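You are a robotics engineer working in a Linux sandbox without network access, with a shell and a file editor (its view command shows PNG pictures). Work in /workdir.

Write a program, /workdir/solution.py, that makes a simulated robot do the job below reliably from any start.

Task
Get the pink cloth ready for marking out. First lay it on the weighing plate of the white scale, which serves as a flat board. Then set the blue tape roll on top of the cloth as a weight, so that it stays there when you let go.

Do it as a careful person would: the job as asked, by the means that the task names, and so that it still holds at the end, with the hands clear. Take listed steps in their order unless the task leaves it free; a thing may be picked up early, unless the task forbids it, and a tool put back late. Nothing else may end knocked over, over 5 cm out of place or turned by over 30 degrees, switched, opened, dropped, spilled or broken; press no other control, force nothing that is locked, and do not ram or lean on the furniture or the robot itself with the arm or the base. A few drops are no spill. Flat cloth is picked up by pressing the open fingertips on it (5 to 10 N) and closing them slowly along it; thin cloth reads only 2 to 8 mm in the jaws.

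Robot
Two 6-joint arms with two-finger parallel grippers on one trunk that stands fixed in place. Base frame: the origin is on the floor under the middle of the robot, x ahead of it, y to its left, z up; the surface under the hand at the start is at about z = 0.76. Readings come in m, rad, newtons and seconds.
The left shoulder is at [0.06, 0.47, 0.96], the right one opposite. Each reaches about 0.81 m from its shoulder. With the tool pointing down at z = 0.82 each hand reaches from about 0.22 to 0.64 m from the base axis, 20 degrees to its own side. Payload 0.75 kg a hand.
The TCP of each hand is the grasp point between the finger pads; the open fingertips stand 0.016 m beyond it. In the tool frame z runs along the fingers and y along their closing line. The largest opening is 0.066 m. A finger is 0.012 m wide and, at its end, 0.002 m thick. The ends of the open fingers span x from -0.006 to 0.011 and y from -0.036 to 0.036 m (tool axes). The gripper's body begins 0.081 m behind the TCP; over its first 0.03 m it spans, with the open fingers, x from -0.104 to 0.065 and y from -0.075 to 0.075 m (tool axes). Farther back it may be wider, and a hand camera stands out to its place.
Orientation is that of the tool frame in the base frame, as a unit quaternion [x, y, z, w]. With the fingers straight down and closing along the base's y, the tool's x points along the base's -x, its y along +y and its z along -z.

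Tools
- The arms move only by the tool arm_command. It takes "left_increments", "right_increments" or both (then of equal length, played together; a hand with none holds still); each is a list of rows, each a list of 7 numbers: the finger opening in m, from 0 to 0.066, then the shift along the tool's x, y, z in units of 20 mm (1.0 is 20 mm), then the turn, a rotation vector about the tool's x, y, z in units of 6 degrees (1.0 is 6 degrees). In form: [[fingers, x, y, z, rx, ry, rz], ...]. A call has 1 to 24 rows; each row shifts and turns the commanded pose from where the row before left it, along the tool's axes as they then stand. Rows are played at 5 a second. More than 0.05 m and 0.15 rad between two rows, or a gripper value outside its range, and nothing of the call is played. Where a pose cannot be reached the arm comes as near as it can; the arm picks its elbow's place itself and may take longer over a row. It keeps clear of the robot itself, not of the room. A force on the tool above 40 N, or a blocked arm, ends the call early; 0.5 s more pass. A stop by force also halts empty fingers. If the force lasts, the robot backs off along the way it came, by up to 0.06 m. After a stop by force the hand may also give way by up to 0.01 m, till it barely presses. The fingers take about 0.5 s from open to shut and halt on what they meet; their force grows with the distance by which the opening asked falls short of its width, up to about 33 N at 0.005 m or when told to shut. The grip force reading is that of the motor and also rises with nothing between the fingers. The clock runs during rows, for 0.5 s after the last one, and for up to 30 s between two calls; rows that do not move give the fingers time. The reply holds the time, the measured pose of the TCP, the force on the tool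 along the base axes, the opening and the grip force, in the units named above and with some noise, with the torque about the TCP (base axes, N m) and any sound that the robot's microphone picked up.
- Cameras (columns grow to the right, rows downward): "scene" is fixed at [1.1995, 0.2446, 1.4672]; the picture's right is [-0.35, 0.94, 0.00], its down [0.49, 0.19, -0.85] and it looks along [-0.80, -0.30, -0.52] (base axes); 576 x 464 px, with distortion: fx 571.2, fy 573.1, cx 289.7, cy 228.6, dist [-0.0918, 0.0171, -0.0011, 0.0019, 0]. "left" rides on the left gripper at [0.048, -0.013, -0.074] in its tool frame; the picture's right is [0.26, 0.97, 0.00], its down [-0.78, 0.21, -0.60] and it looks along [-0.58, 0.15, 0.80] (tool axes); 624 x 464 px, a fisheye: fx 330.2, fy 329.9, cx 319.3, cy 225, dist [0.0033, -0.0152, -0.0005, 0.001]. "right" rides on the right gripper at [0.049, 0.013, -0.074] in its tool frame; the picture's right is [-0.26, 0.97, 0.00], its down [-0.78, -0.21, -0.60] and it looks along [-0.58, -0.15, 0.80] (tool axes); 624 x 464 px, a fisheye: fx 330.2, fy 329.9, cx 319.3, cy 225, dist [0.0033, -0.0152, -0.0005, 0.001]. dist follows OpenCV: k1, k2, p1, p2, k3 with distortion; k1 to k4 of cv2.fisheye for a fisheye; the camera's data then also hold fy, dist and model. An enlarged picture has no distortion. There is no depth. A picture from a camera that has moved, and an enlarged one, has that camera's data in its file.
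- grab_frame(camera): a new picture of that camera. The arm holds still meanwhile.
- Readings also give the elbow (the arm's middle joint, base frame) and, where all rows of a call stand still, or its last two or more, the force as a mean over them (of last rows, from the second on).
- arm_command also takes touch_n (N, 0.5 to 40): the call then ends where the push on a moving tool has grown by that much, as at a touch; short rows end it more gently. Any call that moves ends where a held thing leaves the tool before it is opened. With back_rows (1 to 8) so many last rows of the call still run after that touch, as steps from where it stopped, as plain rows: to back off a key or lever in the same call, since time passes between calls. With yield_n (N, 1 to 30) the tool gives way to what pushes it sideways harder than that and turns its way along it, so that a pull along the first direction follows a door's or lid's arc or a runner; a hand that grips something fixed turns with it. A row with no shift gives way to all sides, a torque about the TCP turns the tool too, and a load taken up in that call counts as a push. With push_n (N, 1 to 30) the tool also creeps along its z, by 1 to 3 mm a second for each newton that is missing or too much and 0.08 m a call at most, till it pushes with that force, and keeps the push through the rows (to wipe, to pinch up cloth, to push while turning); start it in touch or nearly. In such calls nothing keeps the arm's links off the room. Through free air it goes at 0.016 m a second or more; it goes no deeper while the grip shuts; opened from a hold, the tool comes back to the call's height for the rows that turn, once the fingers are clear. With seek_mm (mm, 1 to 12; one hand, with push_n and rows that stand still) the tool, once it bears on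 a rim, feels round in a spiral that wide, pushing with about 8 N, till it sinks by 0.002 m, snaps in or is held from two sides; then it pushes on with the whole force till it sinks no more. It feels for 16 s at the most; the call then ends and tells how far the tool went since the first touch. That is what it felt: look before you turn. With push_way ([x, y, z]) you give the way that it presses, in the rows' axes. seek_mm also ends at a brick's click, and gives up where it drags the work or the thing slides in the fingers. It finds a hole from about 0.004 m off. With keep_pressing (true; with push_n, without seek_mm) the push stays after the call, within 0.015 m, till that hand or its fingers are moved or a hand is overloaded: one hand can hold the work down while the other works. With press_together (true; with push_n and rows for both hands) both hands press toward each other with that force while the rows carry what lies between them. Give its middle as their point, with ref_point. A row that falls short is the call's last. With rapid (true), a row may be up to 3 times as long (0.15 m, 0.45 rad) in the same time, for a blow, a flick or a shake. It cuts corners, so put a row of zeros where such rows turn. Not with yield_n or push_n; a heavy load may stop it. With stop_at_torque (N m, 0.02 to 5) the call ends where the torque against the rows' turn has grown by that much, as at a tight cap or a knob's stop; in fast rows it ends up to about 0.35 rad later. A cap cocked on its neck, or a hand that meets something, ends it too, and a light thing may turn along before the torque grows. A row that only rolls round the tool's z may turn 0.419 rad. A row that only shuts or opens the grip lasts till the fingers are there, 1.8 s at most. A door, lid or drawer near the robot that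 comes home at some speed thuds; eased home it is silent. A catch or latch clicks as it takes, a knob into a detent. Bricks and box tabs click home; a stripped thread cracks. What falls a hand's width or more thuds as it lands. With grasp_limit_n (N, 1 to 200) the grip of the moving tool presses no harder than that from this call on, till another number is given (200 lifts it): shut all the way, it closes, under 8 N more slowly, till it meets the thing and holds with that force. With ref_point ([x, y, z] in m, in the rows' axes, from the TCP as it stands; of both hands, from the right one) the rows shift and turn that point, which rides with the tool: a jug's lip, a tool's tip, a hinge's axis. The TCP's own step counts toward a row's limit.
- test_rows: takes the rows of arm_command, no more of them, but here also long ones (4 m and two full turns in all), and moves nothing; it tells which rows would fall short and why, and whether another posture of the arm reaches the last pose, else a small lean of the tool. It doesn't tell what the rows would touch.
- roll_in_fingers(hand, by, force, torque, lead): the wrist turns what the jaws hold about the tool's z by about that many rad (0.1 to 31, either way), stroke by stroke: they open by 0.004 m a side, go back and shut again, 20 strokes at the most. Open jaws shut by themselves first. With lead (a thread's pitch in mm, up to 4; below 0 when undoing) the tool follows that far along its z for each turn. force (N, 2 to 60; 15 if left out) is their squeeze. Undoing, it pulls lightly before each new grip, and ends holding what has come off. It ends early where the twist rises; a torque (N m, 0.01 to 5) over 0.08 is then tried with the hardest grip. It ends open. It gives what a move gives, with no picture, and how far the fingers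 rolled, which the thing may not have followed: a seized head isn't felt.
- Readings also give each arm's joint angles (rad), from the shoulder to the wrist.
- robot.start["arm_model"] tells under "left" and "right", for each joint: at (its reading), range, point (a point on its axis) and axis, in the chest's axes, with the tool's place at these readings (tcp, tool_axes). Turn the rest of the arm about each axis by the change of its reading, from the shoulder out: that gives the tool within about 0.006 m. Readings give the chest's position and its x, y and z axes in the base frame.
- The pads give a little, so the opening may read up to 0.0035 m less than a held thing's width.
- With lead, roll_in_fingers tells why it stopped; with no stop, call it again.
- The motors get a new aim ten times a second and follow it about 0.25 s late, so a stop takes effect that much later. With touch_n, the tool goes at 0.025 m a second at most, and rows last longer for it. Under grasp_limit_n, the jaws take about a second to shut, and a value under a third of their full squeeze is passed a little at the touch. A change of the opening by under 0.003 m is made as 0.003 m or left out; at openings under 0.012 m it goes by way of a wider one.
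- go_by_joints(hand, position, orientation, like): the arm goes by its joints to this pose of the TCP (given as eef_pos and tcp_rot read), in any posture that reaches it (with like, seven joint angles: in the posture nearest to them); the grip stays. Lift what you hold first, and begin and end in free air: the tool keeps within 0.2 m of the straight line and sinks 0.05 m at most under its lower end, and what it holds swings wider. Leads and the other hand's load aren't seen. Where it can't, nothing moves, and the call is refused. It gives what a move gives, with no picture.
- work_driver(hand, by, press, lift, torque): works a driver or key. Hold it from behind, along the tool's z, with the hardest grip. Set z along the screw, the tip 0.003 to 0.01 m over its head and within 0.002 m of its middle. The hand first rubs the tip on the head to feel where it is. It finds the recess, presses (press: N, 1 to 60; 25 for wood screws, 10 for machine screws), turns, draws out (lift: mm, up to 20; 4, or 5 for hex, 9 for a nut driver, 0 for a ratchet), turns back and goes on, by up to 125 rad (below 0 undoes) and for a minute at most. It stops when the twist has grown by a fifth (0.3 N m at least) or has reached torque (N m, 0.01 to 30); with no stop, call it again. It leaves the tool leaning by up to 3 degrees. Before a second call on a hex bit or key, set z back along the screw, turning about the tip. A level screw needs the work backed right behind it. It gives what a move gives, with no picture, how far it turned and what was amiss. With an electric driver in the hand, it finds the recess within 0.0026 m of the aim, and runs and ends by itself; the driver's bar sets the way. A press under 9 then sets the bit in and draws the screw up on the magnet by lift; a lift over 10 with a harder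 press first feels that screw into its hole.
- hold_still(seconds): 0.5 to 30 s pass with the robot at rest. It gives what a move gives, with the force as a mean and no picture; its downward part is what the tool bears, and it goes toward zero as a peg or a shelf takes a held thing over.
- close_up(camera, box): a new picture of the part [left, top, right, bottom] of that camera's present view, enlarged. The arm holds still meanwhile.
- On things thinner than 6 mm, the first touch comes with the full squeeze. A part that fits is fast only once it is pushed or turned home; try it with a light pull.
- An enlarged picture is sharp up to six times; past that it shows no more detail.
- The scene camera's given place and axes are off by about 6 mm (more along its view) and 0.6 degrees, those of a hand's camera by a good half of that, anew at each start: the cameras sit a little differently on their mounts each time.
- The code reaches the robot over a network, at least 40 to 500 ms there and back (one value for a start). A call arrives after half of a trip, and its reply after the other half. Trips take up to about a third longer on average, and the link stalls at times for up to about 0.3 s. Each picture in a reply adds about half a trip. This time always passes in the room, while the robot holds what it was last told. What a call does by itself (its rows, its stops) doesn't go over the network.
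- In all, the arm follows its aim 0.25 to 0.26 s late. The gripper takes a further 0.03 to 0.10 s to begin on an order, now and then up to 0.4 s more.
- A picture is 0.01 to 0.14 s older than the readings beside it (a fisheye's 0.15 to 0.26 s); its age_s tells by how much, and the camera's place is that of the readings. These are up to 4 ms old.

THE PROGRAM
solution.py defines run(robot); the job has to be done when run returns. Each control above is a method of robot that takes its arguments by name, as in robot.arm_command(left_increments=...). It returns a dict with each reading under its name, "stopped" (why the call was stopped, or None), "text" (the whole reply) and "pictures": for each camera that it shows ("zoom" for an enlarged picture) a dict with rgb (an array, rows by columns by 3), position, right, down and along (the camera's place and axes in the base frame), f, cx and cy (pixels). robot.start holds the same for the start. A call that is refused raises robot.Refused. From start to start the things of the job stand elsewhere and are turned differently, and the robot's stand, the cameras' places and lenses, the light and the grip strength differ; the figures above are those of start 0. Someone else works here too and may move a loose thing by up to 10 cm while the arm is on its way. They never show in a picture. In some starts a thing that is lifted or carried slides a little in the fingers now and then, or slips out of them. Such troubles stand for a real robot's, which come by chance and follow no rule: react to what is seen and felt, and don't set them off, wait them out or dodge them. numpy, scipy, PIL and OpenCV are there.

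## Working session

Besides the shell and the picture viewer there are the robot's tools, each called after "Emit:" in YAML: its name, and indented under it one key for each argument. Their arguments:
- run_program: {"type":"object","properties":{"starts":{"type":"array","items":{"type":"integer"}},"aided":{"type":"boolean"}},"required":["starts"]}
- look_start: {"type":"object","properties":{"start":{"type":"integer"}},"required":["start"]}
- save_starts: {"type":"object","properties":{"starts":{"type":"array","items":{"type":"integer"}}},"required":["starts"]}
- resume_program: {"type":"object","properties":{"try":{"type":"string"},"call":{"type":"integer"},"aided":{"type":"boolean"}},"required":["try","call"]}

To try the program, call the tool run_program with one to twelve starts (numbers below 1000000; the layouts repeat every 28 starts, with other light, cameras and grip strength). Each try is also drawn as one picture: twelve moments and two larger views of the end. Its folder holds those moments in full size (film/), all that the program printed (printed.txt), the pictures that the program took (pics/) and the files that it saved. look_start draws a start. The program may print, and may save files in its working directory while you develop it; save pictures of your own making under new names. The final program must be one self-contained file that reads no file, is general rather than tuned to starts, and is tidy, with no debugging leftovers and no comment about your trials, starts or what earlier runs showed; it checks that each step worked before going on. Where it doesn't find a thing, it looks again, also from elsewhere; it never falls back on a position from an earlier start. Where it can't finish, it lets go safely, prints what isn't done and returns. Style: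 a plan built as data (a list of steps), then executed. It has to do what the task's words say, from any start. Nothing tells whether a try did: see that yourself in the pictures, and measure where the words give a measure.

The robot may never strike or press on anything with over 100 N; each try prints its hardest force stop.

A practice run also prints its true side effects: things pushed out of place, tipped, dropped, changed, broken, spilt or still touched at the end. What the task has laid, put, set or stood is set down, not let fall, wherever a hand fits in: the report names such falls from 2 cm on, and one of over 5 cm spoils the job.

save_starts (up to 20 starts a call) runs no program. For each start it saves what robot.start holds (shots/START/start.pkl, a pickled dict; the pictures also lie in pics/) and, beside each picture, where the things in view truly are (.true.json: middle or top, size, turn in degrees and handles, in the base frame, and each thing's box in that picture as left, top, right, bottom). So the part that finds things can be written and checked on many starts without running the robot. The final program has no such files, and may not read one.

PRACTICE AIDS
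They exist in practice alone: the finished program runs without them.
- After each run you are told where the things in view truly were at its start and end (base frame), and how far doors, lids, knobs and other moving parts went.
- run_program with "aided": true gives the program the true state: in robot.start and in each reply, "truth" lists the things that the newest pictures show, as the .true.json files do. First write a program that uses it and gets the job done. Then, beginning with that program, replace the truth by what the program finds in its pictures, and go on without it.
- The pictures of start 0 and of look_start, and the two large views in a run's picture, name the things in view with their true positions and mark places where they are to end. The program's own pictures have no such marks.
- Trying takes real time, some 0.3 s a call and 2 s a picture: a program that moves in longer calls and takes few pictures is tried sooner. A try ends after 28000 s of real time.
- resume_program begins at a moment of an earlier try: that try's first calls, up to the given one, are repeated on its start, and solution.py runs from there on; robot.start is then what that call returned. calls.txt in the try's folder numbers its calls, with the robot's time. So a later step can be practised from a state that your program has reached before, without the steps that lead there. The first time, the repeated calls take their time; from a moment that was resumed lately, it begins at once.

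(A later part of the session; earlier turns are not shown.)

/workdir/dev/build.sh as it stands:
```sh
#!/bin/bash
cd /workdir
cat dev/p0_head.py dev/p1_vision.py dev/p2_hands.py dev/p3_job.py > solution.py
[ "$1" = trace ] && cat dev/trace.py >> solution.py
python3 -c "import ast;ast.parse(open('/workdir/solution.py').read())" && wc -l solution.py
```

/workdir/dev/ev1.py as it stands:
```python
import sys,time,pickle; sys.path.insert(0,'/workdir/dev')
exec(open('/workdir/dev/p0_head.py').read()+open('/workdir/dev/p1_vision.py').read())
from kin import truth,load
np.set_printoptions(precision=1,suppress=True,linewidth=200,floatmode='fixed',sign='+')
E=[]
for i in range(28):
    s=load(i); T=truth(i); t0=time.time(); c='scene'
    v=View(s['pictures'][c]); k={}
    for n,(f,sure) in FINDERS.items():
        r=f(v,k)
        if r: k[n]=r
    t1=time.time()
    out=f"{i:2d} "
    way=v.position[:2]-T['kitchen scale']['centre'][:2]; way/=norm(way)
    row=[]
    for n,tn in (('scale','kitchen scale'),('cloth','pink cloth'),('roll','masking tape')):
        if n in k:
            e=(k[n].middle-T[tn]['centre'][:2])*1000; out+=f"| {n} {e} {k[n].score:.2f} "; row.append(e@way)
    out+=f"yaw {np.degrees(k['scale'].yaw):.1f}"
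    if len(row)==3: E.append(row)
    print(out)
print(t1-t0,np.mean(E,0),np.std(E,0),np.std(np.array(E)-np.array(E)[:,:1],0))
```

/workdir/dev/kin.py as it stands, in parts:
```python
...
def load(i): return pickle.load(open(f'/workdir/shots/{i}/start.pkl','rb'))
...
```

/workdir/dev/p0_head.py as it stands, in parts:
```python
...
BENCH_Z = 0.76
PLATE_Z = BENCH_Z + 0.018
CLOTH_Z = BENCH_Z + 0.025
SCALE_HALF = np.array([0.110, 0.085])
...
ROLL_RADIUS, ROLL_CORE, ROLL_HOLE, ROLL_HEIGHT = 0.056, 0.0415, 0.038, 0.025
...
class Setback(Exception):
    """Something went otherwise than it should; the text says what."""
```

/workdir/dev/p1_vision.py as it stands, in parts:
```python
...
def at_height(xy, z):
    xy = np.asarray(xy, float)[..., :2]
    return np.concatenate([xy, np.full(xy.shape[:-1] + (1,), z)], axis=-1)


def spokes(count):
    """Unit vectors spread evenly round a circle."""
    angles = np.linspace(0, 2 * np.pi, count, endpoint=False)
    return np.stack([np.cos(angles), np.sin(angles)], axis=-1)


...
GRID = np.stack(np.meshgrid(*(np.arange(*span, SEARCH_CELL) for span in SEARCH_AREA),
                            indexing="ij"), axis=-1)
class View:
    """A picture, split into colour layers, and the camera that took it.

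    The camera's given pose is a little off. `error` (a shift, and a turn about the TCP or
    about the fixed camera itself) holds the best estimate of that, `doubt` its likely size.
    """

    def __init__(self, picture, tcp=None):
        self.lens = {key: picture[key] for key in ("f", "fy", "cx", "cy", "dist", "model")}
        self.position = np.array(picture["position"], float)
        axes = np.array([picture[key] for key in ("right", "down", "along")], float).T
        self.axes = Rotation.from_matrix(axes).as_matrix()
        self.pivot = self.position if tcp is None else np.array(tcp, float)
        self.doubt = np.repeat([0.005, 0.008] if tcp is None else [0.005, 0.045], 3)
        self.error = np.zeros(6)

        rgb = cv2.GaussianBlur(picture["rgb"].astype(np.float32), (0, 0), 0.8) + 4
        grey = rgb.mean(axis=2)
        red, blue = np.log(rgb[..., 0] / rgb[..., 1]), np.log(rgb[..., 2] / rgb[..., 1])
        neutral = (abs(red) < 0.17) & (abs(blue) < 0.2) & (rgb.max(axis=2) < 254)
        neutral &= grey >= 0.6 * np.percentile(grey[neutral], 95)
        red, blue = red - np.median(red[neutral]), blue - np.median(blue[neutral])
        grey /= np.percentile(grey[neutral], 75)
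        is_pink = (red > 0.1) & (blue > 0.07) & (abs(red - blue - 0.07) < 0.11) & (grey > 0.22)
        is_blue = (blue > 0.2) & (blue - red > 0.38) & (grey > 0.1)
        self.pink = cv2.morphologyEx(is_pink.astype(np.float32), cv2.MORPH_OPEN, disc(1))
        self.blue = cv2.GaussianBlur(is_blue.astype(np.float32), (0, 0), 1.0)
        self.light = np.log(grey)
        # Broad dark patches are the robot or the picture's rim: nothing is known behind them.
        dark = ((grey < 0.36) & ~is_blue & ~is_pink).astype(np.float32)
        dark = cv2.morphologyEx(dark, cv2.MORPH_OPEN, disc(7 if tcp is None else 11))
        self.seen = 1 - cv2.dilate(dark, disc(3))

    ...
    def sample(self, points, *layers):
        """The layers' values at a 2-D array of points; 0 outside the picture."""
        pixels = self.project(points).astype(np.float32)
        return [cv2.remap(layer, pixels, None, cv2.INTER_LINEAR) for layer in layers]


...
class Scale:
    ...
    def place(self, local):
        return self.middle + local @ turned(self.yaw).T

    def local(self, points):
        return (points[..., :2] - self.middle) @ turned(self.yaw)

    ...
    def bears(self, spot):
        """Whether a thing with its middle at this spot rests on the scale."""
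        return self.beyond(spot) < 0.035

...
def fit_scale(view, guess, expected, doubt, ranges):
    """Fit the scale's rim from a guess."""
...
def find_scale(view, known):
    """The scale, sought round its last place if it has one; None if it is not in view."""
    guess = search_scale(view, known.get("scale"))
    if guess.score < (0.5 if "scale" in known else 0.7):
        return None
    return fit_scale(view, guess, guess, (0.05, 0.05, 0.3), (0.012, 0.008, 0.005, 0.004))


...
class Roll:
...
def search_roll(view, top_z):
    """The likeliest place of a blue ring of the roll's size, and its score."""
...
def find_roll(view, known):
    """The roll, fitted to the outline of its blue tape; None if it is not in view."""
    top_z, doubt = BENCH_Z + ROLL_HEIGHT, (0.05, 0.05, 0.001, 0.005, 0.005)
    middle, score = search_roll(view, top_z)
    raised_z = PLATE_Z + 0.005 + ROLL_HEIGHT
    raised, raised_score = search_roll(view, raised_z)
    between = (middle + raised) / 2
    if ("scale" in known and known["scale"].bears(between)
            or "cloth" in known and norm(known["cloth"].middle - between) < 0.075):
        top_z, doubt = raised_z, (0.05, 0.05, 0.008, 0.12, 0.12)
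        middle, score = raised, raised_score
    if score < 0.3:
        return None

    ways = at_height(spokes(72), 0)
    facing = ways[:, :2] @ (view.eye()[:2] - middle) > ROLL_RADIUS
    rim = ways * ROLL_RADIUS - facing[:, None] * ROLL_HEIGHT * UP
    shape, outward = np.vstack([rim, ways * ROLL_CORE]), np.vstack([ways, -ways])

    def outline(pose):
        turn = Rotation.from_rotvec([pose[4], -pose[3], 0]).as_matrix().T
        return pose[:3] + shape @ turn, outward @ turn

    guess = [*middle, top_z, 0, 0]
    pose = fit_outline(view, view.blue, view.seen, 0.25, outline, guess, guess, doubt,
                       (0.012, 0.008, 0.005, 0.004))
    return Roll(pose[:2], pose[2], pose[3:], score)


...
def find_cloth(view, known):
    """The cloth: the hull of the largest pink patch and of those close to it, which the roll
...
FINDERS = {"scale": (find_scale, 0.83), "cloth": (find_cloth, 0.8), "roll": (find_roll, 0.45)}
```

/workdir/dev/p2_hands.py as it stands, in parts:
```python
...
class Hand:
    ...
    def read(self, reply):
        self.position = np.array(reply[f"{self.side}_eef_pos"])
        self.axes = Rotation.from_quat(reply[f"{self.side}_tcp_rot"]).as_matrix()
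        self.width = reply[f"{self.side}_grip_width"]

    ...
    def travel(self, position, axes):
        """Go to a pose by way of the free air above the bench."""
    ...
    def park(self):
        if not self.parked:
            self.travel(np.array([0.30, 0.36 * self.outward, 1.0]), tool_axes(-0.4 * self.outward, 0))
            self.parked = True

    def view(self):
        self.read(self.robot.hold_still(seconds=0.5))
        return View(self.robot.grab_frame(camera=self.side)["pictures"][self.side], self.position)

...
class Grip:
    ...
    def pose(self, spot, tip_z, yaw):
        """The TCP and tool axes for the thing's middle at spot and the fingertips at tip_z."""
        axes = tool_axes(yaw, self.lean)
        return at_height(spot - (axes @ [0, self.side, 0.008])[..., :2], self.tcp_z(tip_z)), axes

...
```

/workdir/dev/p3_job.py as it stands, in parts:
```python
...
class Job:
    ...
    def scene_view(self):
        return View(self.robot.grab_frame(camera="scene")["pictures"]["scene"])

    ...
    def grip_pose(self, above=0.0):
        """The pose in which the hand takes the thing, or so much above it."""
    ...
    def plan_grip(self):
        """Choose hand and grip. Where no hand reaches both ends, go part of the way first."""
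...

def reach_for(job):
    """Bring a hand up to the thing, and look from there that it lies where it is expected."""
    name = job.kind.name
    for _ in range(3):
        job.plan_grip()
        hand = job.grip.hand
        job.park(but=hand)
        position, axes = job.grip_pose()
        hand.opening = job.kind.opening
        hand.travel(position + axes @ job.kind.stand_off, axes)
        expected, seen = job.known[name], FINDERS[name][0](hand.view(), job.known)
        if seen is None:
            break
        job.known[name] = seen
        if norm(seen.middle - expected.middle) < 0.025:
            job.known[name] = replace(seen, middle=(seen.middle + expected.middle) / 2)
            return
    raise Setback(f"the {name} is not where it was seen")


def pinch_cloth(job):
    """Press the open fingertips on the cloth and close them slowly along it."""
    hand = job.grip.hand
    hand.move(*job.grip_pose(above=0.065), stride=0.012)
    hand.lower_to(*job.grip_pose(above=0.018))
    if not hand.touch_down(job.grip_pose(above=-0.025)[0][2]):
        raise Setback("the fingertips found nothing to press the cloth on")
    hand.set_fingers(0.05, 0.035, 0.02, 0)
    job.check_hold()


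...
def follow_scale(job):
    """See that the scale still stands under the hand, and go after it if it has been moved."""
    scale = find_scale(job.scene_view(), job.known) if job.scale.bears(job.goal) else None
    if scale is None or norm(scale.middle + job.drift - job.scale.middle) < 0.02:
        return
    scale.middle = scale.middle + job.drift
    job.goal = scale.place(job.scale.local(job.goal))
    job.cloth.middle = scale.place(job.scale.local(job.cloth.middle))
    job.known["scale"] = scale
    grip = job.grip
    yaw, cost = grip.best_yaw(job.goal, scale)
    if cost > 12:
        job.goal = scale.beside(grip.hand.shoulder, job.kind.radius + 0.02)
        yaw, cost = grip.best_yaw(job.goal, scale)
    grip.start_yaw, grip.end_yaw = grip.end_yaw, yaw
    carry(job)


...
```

```bash
cd /workdir && python3 - <<'EOF'
import re
p='dev/p1_vision.py'; s=open(p).read()
s=s.replace('''    The camera's given pose is a little off. `error` (a shift, and a turn about the TCP or
    about the fixed camera itself) holds the best estimate of that, `doubt` its likely size.
''','''    A hand's camera is some way off its given pose. `error` (a shift, and a turn about the TCP)
    holds the best estimate of that, `doubt` its likely size. The fixed one is taken as given.
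''')
s=s.replace("np.repeat([0.005, 0.008] if tcp is None else [0.005, 0.045], 3)","np.repeat([1e-4, 1e-4] if tcp is None else [0.005, 0.045], 3)")
old=s[s.index('    top_z, doubt = BENCH_Z + ROLL_HEIGHT, (0.05'):s.index('    ways = at_height(spokes(72), 0)')]
new='''    levels = (BENCH_Z + ROLL_HEIGHT, PLATE_Z + 0.005 + ROLL_HEIGHT)
    finds = [find for find in (search_roll(view, top_z) for top_z in levels) if find[1] > 0.25]
    if not finds:
        return None
    middles, scores = zip(*finds)
    between = np.mean(middles, axis=0)
    if ("scale" in known and known["scale"].bears(between)
            or "cloth" in known and norm(known["cloth"].middle - between) < 0.075):
        middle, top_z, doubt = middles[-1], levels[-1], (0.05, 0.05, 0.008, 0.12, 0.12)
    else:
        middle, top_z, doubt = middles[0], levels[0], (0.05, 0.05, 0.001, 0.005, 0.005)

'''
s=s.replace(old,new).replace("return Roll(pose[:2], pose[2], pose[3:], score)","return Roll(pose[:2], pose[2], pose[3:], max(scores))")
open(p,'w').write(s)
EOF
cat > dev/ev4.py <<'EOF'
import sys,pickle,glob,numpy as np,cv2
exec(''.join(open(f'/workdir/dev/{p}.py').read() for p in ('p0_head','p1_vision')))
np.set_printoptions(precision=1,suppress=True,linewidth=200)
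R={}
for d in sorted(glob.glob('/workdir/runs/01*')):
    log=pickle.load(open(d+'/log.pkl','rb'))[:14]
    for i,(tag,cam,pic,T,tcp) in enumerate(log):
        if tag!='survey' or not T: continue
        c=np.array(T['pink cloth']['centre']); k=np.array(T['masking tape']['centre']); sc=T['kitchen scale']
        if norm(c[:2]-sc['centre'][:2])>0.06: continue
        ring=norm(c[:2]-k[:2])<0.06
        if d.endswith('23') and i>5: continue
        v=View(pic,tcp); yaw=np.radians(sc['yaw']+90); tr=Scale(np.array(sc['centre'][:2]),yaw,1)
        s=find_scale(v,{'scale':tr})
        if s is None: continue
        if tcp is not None: s=fit_scale(v,s,tr,(0.008,0.008,0.01),(0.004,))
        off=s.middle-tr.middle
        row=[]
        for z in (0.785,0.79,0.795,0.80):
            CLOTH_Z=z; cl=find_cloth(v,{})
            pink,=v.sample(at_height(GRID,z),v.pink); m=(pink>0.5)&(norm(GRID-cl.middle,axis=-1)<0.13)
            row.append([(cl.middle-off-c[:2])*1000,(GRID[m].mean(0)-off-c[:2])*1000])
        R.setdefault((cam=='scene',bool(ring)),[]).append(row)
        if not ring: print(d[-12:],i,cam,'%.2f'%cl.score,np.array(row)[:,0].ravel(),np.array(row)[:,1].ravel())
for k,v in R.items():
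    v=np.array(v); print('scene,ring',k,len(v))
    for j,n in enumerate(('hull','area')): print('  ',n,'mean',v[:,:,j].mean(0).ravel(),'rms',np.sqrt((v[:,:,j]**2).sum(-1).mean(0)))
EOF
python3 dev/ev4.py
```

```text
/010_start12 7 scene 1.00 [-6.  -0.5 -0.3 -1.1  4.6 -2.2  9.8 -2.7] [-5.5 -1.9  0.1 -2.6  5.  -4.  10.6 -4.5]
/010_start12 8 right 1.00 [ 1.9  2.1  0.4  1.  -1.5 -1.7 -3.1 -3. ] [ 1.8  4.4  0.3  2.8 -1.4  0.7 -3.1 -1.1]
s/011_start0 4 scene 1.00 [-0.7 -0.6  4.8  0.4 10.6  1.4 16.6  2.4] [-1.7 -4.2  3.8 -3.3  9.5 -1.9 15.6 -1.1]
s/011_start0 5 left 1.00 [ 2.5  0.7  0.4  1.6 -1.1  2.7 -2.5  4.3] [ 1.5 -0.4 -0.1  0.8 -1.8  1.8 -3.5  3.3]
/011_start13 4 scene 1.00 [-0.   0.1  2.3  0.6  4.4  0.8  6.9  0.2] [-0.9 -2.2  1.4 -1.9  3.5 -2.1  5.8 -2.3]
/011_start13 5 left 1.00 [ 1.8  0.3  0.6  1.4 -1.5  2.7 -2.7  3.9] [ 1.  -0.2 -0.2  0.6 -1.9  1.9 -3.6  3.1]
/011_start16 4 scene 1.00 [ 5.7  8.   1.7  4.8 -1.8  0.9 -5.6 -2.5] [ 5.7  8.   1.8  4.5 -1.9  0.7 -5.7 -2.7]
/011_start16 5 left 1.00 [ 2.6  0.3  1.3  1.2 -0.   2.9 -1.2  4.1] [ 2.3 -0.7  0.9  0.3 -0.6  2.  -1.8  3. ]Traceback (most recent call last):
  File "/workdir/dev/ev4.py", line 21, in <module>
    pink,=v.sample(at_height(GRID,z),v.pink); m=(pink>0.5)&(norm(GRID-cl.middle,axis=-1)<0.13)
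                                                                      ^^^^^^^^^
AttributeError: 'NoneType' object has no attribute 'middle'
```

```bash
cd /workdir && sed -i 's/            CLOTH_Z=z; cl=find_cloth(v,{})/            CLOTH_Z=z; cl=find_cloth(v,{})\n            if cl is None: print("NONE",d,i,cam,z); break/; s/        R.setdefault/        if len(row)<4: continue\n        R.setdefault/' dev/ev4.py && python3 dev/ev4.py
```

```text
/010_start12 7 scene 1.00 [-6.  -0.5 -0.3 -1.1  4.6 -2.2  9.8 -2.7] [-5.5 -1.9  0.1 -2.6  5.  -4.  10.6 -4.5]
/010_start12 8 right 1.00 [ 1.9  2.1  0.4  1.  -1.5 -1.7 -3.1 -3. ] [ 1.8  4.4  0.3  2.8 -1.4  0.7 -3.1 -1.1]
s/011_start0 4 scene 1.00 [-0.7 -0.6  4.8  0.4 10.6  1.4 16.6  2.4] [-1.7 -4.2  3.8 -3.3  9.5 -1.9 15.6 -1.1]
s/011_start0 5 left 1.00 [ 2.5  0.7  0.4  1.6 -1.1  2.7 -2.5  4.3] [ 1.5 -0.4 -0.1  0.8 -1.8  1.8 -3.5  3.3]
/011_start13 4 scene 1.00 [-0.   0.1  2.3  0.6  4.4  0.8  6.9  0.2] [-0.9 -2.2  1.4 -1.9  3.5 -2.1  5.8 -2.3]
/011_start13 5 left 1.00 [ 1.8  0.3  0.6  1.4 -1.5  2.7 -2.7  3.9] [ 1.  -0.2 -0.2  0.6 -1.9  1.9 -3.6  3.1]
/011_start16 4 scene 1.00 [ 5.7  8.   1.7  4.8 -1.8  0.9 -5.6 -2.5] [ 5.7  8.   1.8  4.5 -1.9  0.7 -5.7 -2.7]
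/011_start16 5 left 1.00 [ 2.6  0.3  1.3  1.2 -0.   2.9 -1.2  4.1] [ 2.3 -0.7  0.9  0.3 -0.6  2.  -1.8  3. ]
NONE /workdir/runs/011_start16 10 right 0.785
s/011_start2 4 scene 1.00 [-4.5  2.7 -1.6  4.7  1.5  7.3  4.9  9.9] [-6.   2.6 -3.   4.9  0.2  7.4  3.6  9.9]
s/011_start2 5 left 1.00 [ 1.   0.5 -0.9  1.6 -2.8  2.7 -3.7  3.6] [ 1.2 -0.3 -0.2  0.8 -2.   2.  -3.2  2.9]
/011_start23 4 scene 1.00 [-1.4  6.8  3.   3.8  7.3  0.3 11.6 -2.8] [-3.1  6.6  1.   3.1  5.4 -0.1  9.5 -3.3]
/011_start23 5 left 1.00 [ 3.8  2.7  2.8  4.3  1.   5.3 -0.4  6. ] [ 1.6  1.4  0.   2.5 -1.3  3.6 -2.7  4.8]
s/011_start4 4 scene 1.00 [ 0.4  8.9  2.3  4.1  5.6 -1.1  7.7 -6.6] [ 0.1  9.4  2.5  4.3  5.2 -1.1  7.5 -6.2]
s/011_start4 5 right 1.00 [ 5.1  7.   2.5  4.5 -0.1  2.2 -2.4  0. ] [ 5.2  7.3  2.7  5.1  0.1  2.6 -2.5  0.4]
s/011_start5 4 scene 1.00 [ 5.8  0.1  8.1  1.8 10.   3.3 11.7  4.8] [ 3.4 -1.1  5.6  0.7  7.3  2.4  9.2  4.1]
s/011_start5 5 left 1.00 [ 6.9 -1.2  5.4  0.2  3.8  1.1  1.8  2.4] [ 5.  -2.1  3.5 -0.9  1.9  0.3  0.1  1.7]
s/011_start9 4 scene 1.00 [-4.4 12.8 -1.7  5.8  0.8 -1.3  3.2 -8.2] [-5.9 14.3 -3.5  7.6 -1.   0.2  1.6 -6.8]
s/011_start9 5 left 1.00 [ 2.2  1.1  1.2  2.5 -0.3  3.1 -1.7  4.5] [ 1.5  0.7  0.5  1.7 -0.8  3.  -2.   3.9]
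scene,ring (True, False) 9
   hull mean [-0.6  4.2  2.1  2.8  4.8  1.1  7.4 -0.6] rms [ 7.5  5.1  6.8 10.9]
   area mean [-1.5  3.5  1.1  1.9  3.7  0.2  6.4 -1.4] rms [ 8.1  5.   6.  10.1]
scene,ring (False, False) 9
   hull mean [ 3.1  1.5  1.5  2.  -0.3  2.3 -1.8  2.9] rms [4.5 3.3 3.4 4.5]
   area mean [ 2.3  1.1  0.8  1.5 -0.9  2.  -2.5  2.4] rms [4.1 2.7 2.7 4. ]
scene,ring (True, True) 9
   hull mean [-0.4  0.4  0.6 -1.5  3.1 -3.5  5.7 -5.4] rms [10.7 14.6 18.3 22.6]
   area mean [-1.4  1.3  0.9 -0.9  3.4 -2.9  5.9 -4.7] rms [10.8 13.5 17.1 21.6]
scene,ring (False, True) 10
   hull mean [-4.4  6.3 -6.   7.4 -7.   8.3 -8.3  9.2] rms [15.2 16.7 18.3 20.1]
   area mean [-3.6  6.1 -5.   7.  -6.2  7.9 -7.4  8.9] rms [12.4 13.9 15.5 17.5]
```

```bash
cd /workdir && for s in 4 5 13; do grep "pinch_cloth\|draw_cloth" runs/011_start$s/trace.txt | tr -s ' ' | tail -14 | cut -c1-120; echo; done
```

```text
 pinch_cloth t=25.4 r p=[ 0.5271 -0.2083 0.7844] lag=[2.6 0.9 5.3] F=[2.7, 0.4, 5.8] w=0.066 
 pinch_cloth t=26.4 r p=[ 0.5271 -0.2083 0.7803] lag=[2.6 0.9 5.2] F=[2.4, 1.1, 5.7] w=0.066 
 pinch_cloth t=27.3 r p=[ 0.5284 -0.2075 0.7797] lag=[3.9 1.7 8.6] F=[2.1, 0.1, 8.3] w=0.066 
 pinch_cloth t=28.2 r p=[ 0.5289 -0.2073 0.7794] lag=[ 4.4 1.9 12.3] F=[-3.7, -2.9, 11.2] w=0.066 
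 pinch_cloth t=30.2 r p=[ 0.5303 -0.2065 0.779 ] lag=[ 5.8 2.7 11.9] F=[-4.4, -2.3, 9.9] w=0.0497 
 pinch_cloth t=32.3 r p=[ 0.5305 -0.2068 0.7788] lag=[ 6. 2.4 11.7] F=[-6.6, -4.2, 9.9] w=0.0356 
 pinch_cloth t=33.6 r p=[ 0.5307 -0.2079 0.7786] lag=[ 6.2 1.3 11.5] F=[-6.1, -4.7, 10.2] w=0.0189 
 pinch_cloth t=35.6 r p=[ 0.5306 -0.2075 0.7785] lag=[ 6.1 1.7 11.4] F=[-5.9, -4.1, 9.5] w=0.004 
 draw_cloth_free t=37.7 r p=[ 0.5257 -0.2101 0.8129] lag=[ -4.9 -2.6 -21.2] F=[-2.2, -0.3, -9.5] w=0.004 
 draw_cloth_free t=40.0 r p=[ 0.5036 -0.2139 0.8156] lag=[ 3. -6.4 -18.5] F=[22.4, 8.2, -10.2] w=0.004 
 draw_cloth_free t=41.4 r p=[ 0.4953 -0.2166 0.8164] lag=[ 4.7 -9.1 -17.7] F=[26.0, 9.0, -13.0] w=0.0039 
 draw_cloth_free t=42.7 r p=[ 0.4888 -0.2182 0.8174] lag=[ 8.2 -10.7 -16.7] F=[32.6, 10.1, -17.0] w=0.0039 
 draw_cloth_free t=44.0 r p=[ 0.4698 -0.2097 0.8208] lag=[ -0.8 -2.2 -13.3] F=[15.4, 7.8, -5.9] w=0.0039 
 draw_cloth_free t=45.4 r p=[ 0.4603 -0.2108 0.822 ] lag=[ -0.3 -3.3 -12.1] F=[14.8, 8.3, -6.1] w=0.0039 

 pinch_cloth t=22.4 l p=[0.427 0.0075 0.7841] lag=[ 1.4 -2.3 7. ] F=[1.2, -0.7, 5.0] w=0.066 
 pinch_cloth t=23.2 l p=[0.427 0.007 0.781] lag=[ 1.4 -2.8 7.9] F=[-0.2, 0.5, 4.5] w=0.066 
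 pinch_cloth t=24.0 l p=[0.4279 0.006 0.7803] lag=[ 2.3 -3.8 11.2] F=[1.3, -1.0, 7.8] w=0.066 
 pinch_cloth t=24.8 l p=[0.4285 0.0055 0.7799] lag=[ 2.9 -4.3 14.8] F=[-3.9, 4.5, 10.0] w=0.066 
 pinch_cloth t=26.5 l p=[0.4291 0.0043 0.7793] lag=[ 3.5 -5.5 14.2] F=[4.2, -4.1, 10.6] w=0.0503 
 pinch_cloth t=32.1 l p=[0.429 0.0042 0.779 ] lag=[ 3.4 -5.6 13.9] F=[3.6, -3.6, 10.1] w=0.0354 
 pinch_cloth t=33.5 l p=[0.4286 0.0046 0.779 ] lag=[ 3. -5.2 13.9] F=[-7.3, 9.7, 8.5] w=0.0199 
 pinch_cloth t=35.6 l p=[0.4285 0.0043 0.7788] lag=[ 2.9 -5.5 13.7] F=[-7.7, 7.8, 8.1] w=0.0037 
 draw_cloth_free t=37.6 l p=[0.4254 0.0092 0.8115] lag=[ -3.1 4.9 -22.1] F=[-1.0, 0.2, -7.2] w=0.0037 
 draw_cloth_free t=39.8 l p=[0.4063 0.0137 0.8138] lag=[ 7.8 9.4 -19.8] F=[18.9, -16.4, -8.0] w=0.0037 
 draw_cloth_free t=41.0 l p=[0.4011 0.0156 0.813 ] lag=[ 12.6 11.3 -20.6] F=[21.4, -16.8, -8.7] w=0.0037 
 draw_cloth_free t=42.2 l p=[0.3948 0.0177 0.8129] lag=[ 16.3 13.4 -20.7] F=[23.5, -17.2, -10.3] w=0.0037 
 draw_cloth_free t=43.4 l p=[0.3694 0.0068 0.8185] lag=[ 0.9 2.5 -15.1] F=[11.3, -17.1, -5.5] w=0.0037 
 draw_cloth_free t=44.7 l p=[0.3594 0.0078 0.8176] lag=[ 0.9 3.5 -16. ] F=[11.5, -17.1, -5.1] w=0.0037 

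 pinch_cloth t=30.9 r p=[ 0.4782 -0.105 0.7823] lag=[1.9 0.3 7.3] F=[-2.3, -2.9, 6.6] w=0.0659 
 pinch_cloth t=31.9 r p=[ 0.4778 -0.1051 0.7775] lag=[1.5 0.2 6.5] F=[-2.6, -4.0, 6.7] w=0.0659 
 pinch_cloth t=32.9 r p=[ 0.4784 -0.1047 0.7761] lag=[2.1 0.6 9.1] F=[-7.5, -6.8, 9.7] w=0.0659 
 pinch_cloth t=34.0 r p=[ 0.4795 -0.1036 0.7757] lag=[ 3.2 1.7 12.7] F=[-10.9, -9.3, 12.3] w=0.0659 
 pinch_cloth t=35.2 r p=[ 0.4809 -0.1042 0.7756] lag=[ 4.6 1.1 12.6] F=[-8.8, -10.3, 11.2] w=0.05 
 pinch_cloth t=37.1 r p=[ 0.4815 -0.1038 0.7757] lag=[ 5.2 1.5 12.7] F=[-9.3, -10.2, 9.1] w=0.0351 
 pinch_cloth t=38.8 r p=[ 0.4815 -0.1033 0.7757] lag=[ 5.2 2. 12.7] F=[-1.8, -3.6, 9.9] w=0.0195 
 pinch_cloth t=40.4 r p=[ 0.4815 -0.1029 0.7757] lag=[ 5.2 2.4 12.7] F=[-9.7, -6.2, 7.8] w=0.0048 
 draw_cloth_free t=42.9 r p=[ 0.4758 -0.1095 0.8121] lag=[ -5.7 -6.6 -22.3] F=[-1.3, -0.7, -11.2] w=0.0046 
 draw_cloth_free t=45.3 r p=[ 0.4574 -0.1156 0.813 ] lag=[ 5.9 -12.7 -21.4] F=[24.9, 13.2, -16.3] w=0.0048 
 draw_cloth_free t=46.7 r p=[ 0.4521 -0.1186 0.8123] lag=[ 10.6 -15.7 -22.1] F=[30.0, 14.6, -17.8] w=0.0048 
 draw_cloth_free t=48.1 r p=[ 0.4311 -0.1056 0.8216] lag=[ -0.4 -2.7 -12.8] F=[12.4, 12.1, -6.7] w=0.0045 
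 draw_cloth_free t=49.5 r p=[ 0.4219 -0.1059 0.8228] lag=[ 0.4 -3. -11.6] F=[11.6, 11.0, -6.9] w=0.0045 
 draw_cloth_free t=51.0 r p=[ 0.412 -0.1056 0.8234] lag=[ 0.5 -2.7 -11. ] F=[11.3, 12.2, -7.5] w=0.0045 
```

```bash
cd /workdir && python3 - <<'EOF'
p='dev/p0_head.py'; s=open(p).read()
s=s.replace("CLOTH_Z = BENCH_Z + 0.025","CLOTH_Z = BENCH_Z + 0.030")
s=s.rstrip('\n')+'\n\n\n'
open(p,'w').write(s)
p='dev/p1_vision.py'; s=open(p).read(); open(p,'w').write(s.strip('\n')+'\n\n\n')
p='dev/p2_hands.py'; s=open(p).read(); open(p,'w').write(s.strip('\n')+'\n\n\n')
p='dev/p3_job.py'; s=open(p).read().strip('\n')+'\n'
old=s[s.index('def reach_for(job):'):s.index('def pinch_cloth(job):')]
new='''def reach_for(job):
    """Bring a hand up to the thing, and look from there that it lies where it is expected."""
    name, higher = job.kind.name, 0.0
    find, _ = FINDERS[name]
    for _ in range(4):
        job.plan_grip()
        hand = job.grip.hand
        job.park(but=hand)
        position, axes = job.grip_pose(above=higher)
        hand.opening = job.kind.opening
        hand.travel(position + axes @ job.kind.stand_off, axes)
        expected, seen = job.known[name], find(hand.view(), job.known)
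        if seen is None:
            higher += 0.05
        elif norm(seen.middle - expected.middle) > 0.025:
            job.known[name], higher = seen, 0.0
        else:
            job.known[name] = replace(seen, middle=(seen.middle + expected.middle) / 2)
            return
    raise Setback(f"the {name} is not where it was seen")


'''
s=s.replace(old,new)
old=s[s.index('    scale = find_scale(job.scene_view(), job.known) if'):s.index('    job.goal = scale.place(job.scale.local(job.goal))')]
new='''    if not job.scale.bears(job.goal):
        return
    last = replace(job.scale, middle=job.scale.middle - job.drift)
    scale = find_scale(job.scene_view(), {"scale": last})
    if scale is None or norm(scale.middle - last.middle) < 0.015:
        return
    scale.middle = scale.middle + job.drift
'''
s=s.replace(old,new)
open(p,'w').write(s)
EOF
dev/build.sh trace; python3 dev/ev1.py 2>&1 | tail -8; cat > dev/ev5.py <<'EOF'
# replay all logged pictures through the finders
import sys,pickle,glob,numpy as np,cv2
exec(''.join(open(f'/workdir/dev/{p}.py').read() for p in ('p0_head','p1_vision')))
np.set_printoptions(precision=1,suppress=True,linewidth=200)
for d in sys.argv[1:]:
    log=pickle.load(open(d+'/log.pkl','rb'))[:14]; last=None; o=[]
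    for i,(tag,cam,pic,T,tcp) in enumerate(log):
        sc=T['kitchen scale']; tr=Scale(np.array(sc['centre'][:2]),np.radians(sc['yaw']+90),1)
        if tag=='survey' and cam=='scene': last=find_scale(View(pic),{'scale':last} if last else {})
        if tag=='follow_scale':
            s=find_scale(View(pic),{'scale':last}); o.append(f'fs {None if s is None else (s.middle-last.middle)*1000}')
        if tag=='reach_for' and norm(np.array(T['pink cloth']['centre'][:2])-tr.middle)<0.05:
            r=find_roll(View(pic,tcp),{'scale':tr}); o.append(f"roll {None if r is None else ((r.middle-T['masking tape']['centre'][:2])*1000,round(float(r.score),2),round(float(r.top_z),3))}")
    print(d,*o,sep=' | ')
EOF
python3 dev/ev5.py runs/011_*
```

```text
975 solution.py
21 | scale [+12.2  -9.0] 1.03 | cloth [+12.6 -10.1] 1.00 | roll [+12.4  -5.7] 0.83 yaw -0.4
22 | scale [+2.5 +6.5] 1.16 | cloth [+3.7 +5.4] 1.00 | roll [-3.1 +3.1] 0.85 yaw -0.6
23 | scale [-9.8 +6.2] 1.16 | cloth [-8.3 -2.3] 1.00 | roll [-12.5  +2.7] 0.83 yaw -0.5
24 | scale [+2.7 +2.0] 1.09 | cloth [+2.4 +6.2] 1.00 | roll [+1.0 +0.9] 0.79 yaw -0.2
25 | scale [-2.9 -1.4] 1.20 | cloth [-1.9 -9.6] 1.00 | roll [-2.6 -2.7] 0.83 yaw 0.1
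26 | scale [-7.2 +0.1] 1.21 | cloth [-3.8 +5.1] 1.00 | roll [-5.3 +1.0] 0.81 yaw 0.3
27 | scale [-0.7 +5.0] 1.10 | cloth [+4.0 +8.7] 1.00 | roll [+2.9 +4.9] 0.81 yaw 0.2
1.3718903064727783 [-0.7 +3.0 -0.5] [+7.7 +7.9 +8.1] [+0.0 +3.9 +2.5]
runs/011_start0 | fs [-0.3  0.1] | roll (array([-0.6,  8.2]), 0.74, 0.785) | fs [-0.5 -0.1]
runs/011_start13 | fs [-0.2  0. ] | roll (array([6.3, 7.4]), 0.42, 0.785) | fs [-0.1 -0. ]
runs/011_start16 | fs [-0.4 -0.1] | roll (array([-2.6,  2.8]), 0.76, 0.785) | fs [-1.  -0.1]
runs/011_start2 | fs None | roll (array([1.9, 2.1]), 0.59, 0.785) | fs None
runs/011_start23 | fs [ 0.3 -0.6] | roll (array([3.9, 2. ]), 0.52, 0.785) | roll (array([4.4, 2.2]), 0.53, 0.785) | roll (array([4.2, 1.8]), 0.54, 0.785)
runs/011_start4 | fs [-0.  -0.5] | roll (array([-3.1, -2.5]), 0.5, 0.785) | fs [-0.1 -0.4]
runs/011_start5 | fs [-0.1  0.1] | roll (array([1.6, 4.3]), 0.72, 0.785) | roll (array([7.9, 2.2]), 0.64, 0.785) | fs [0.1 0.2]
runs/011_start9 | fs [ 0.1 -0.1] | roll (array([-0.4,  0.5]), 0.7, 0.785) | fs [ 0.4 -0. ] | roll (array([2. , 0.2]), 0.65, 0.808) | fs [0.1 0. ]
```

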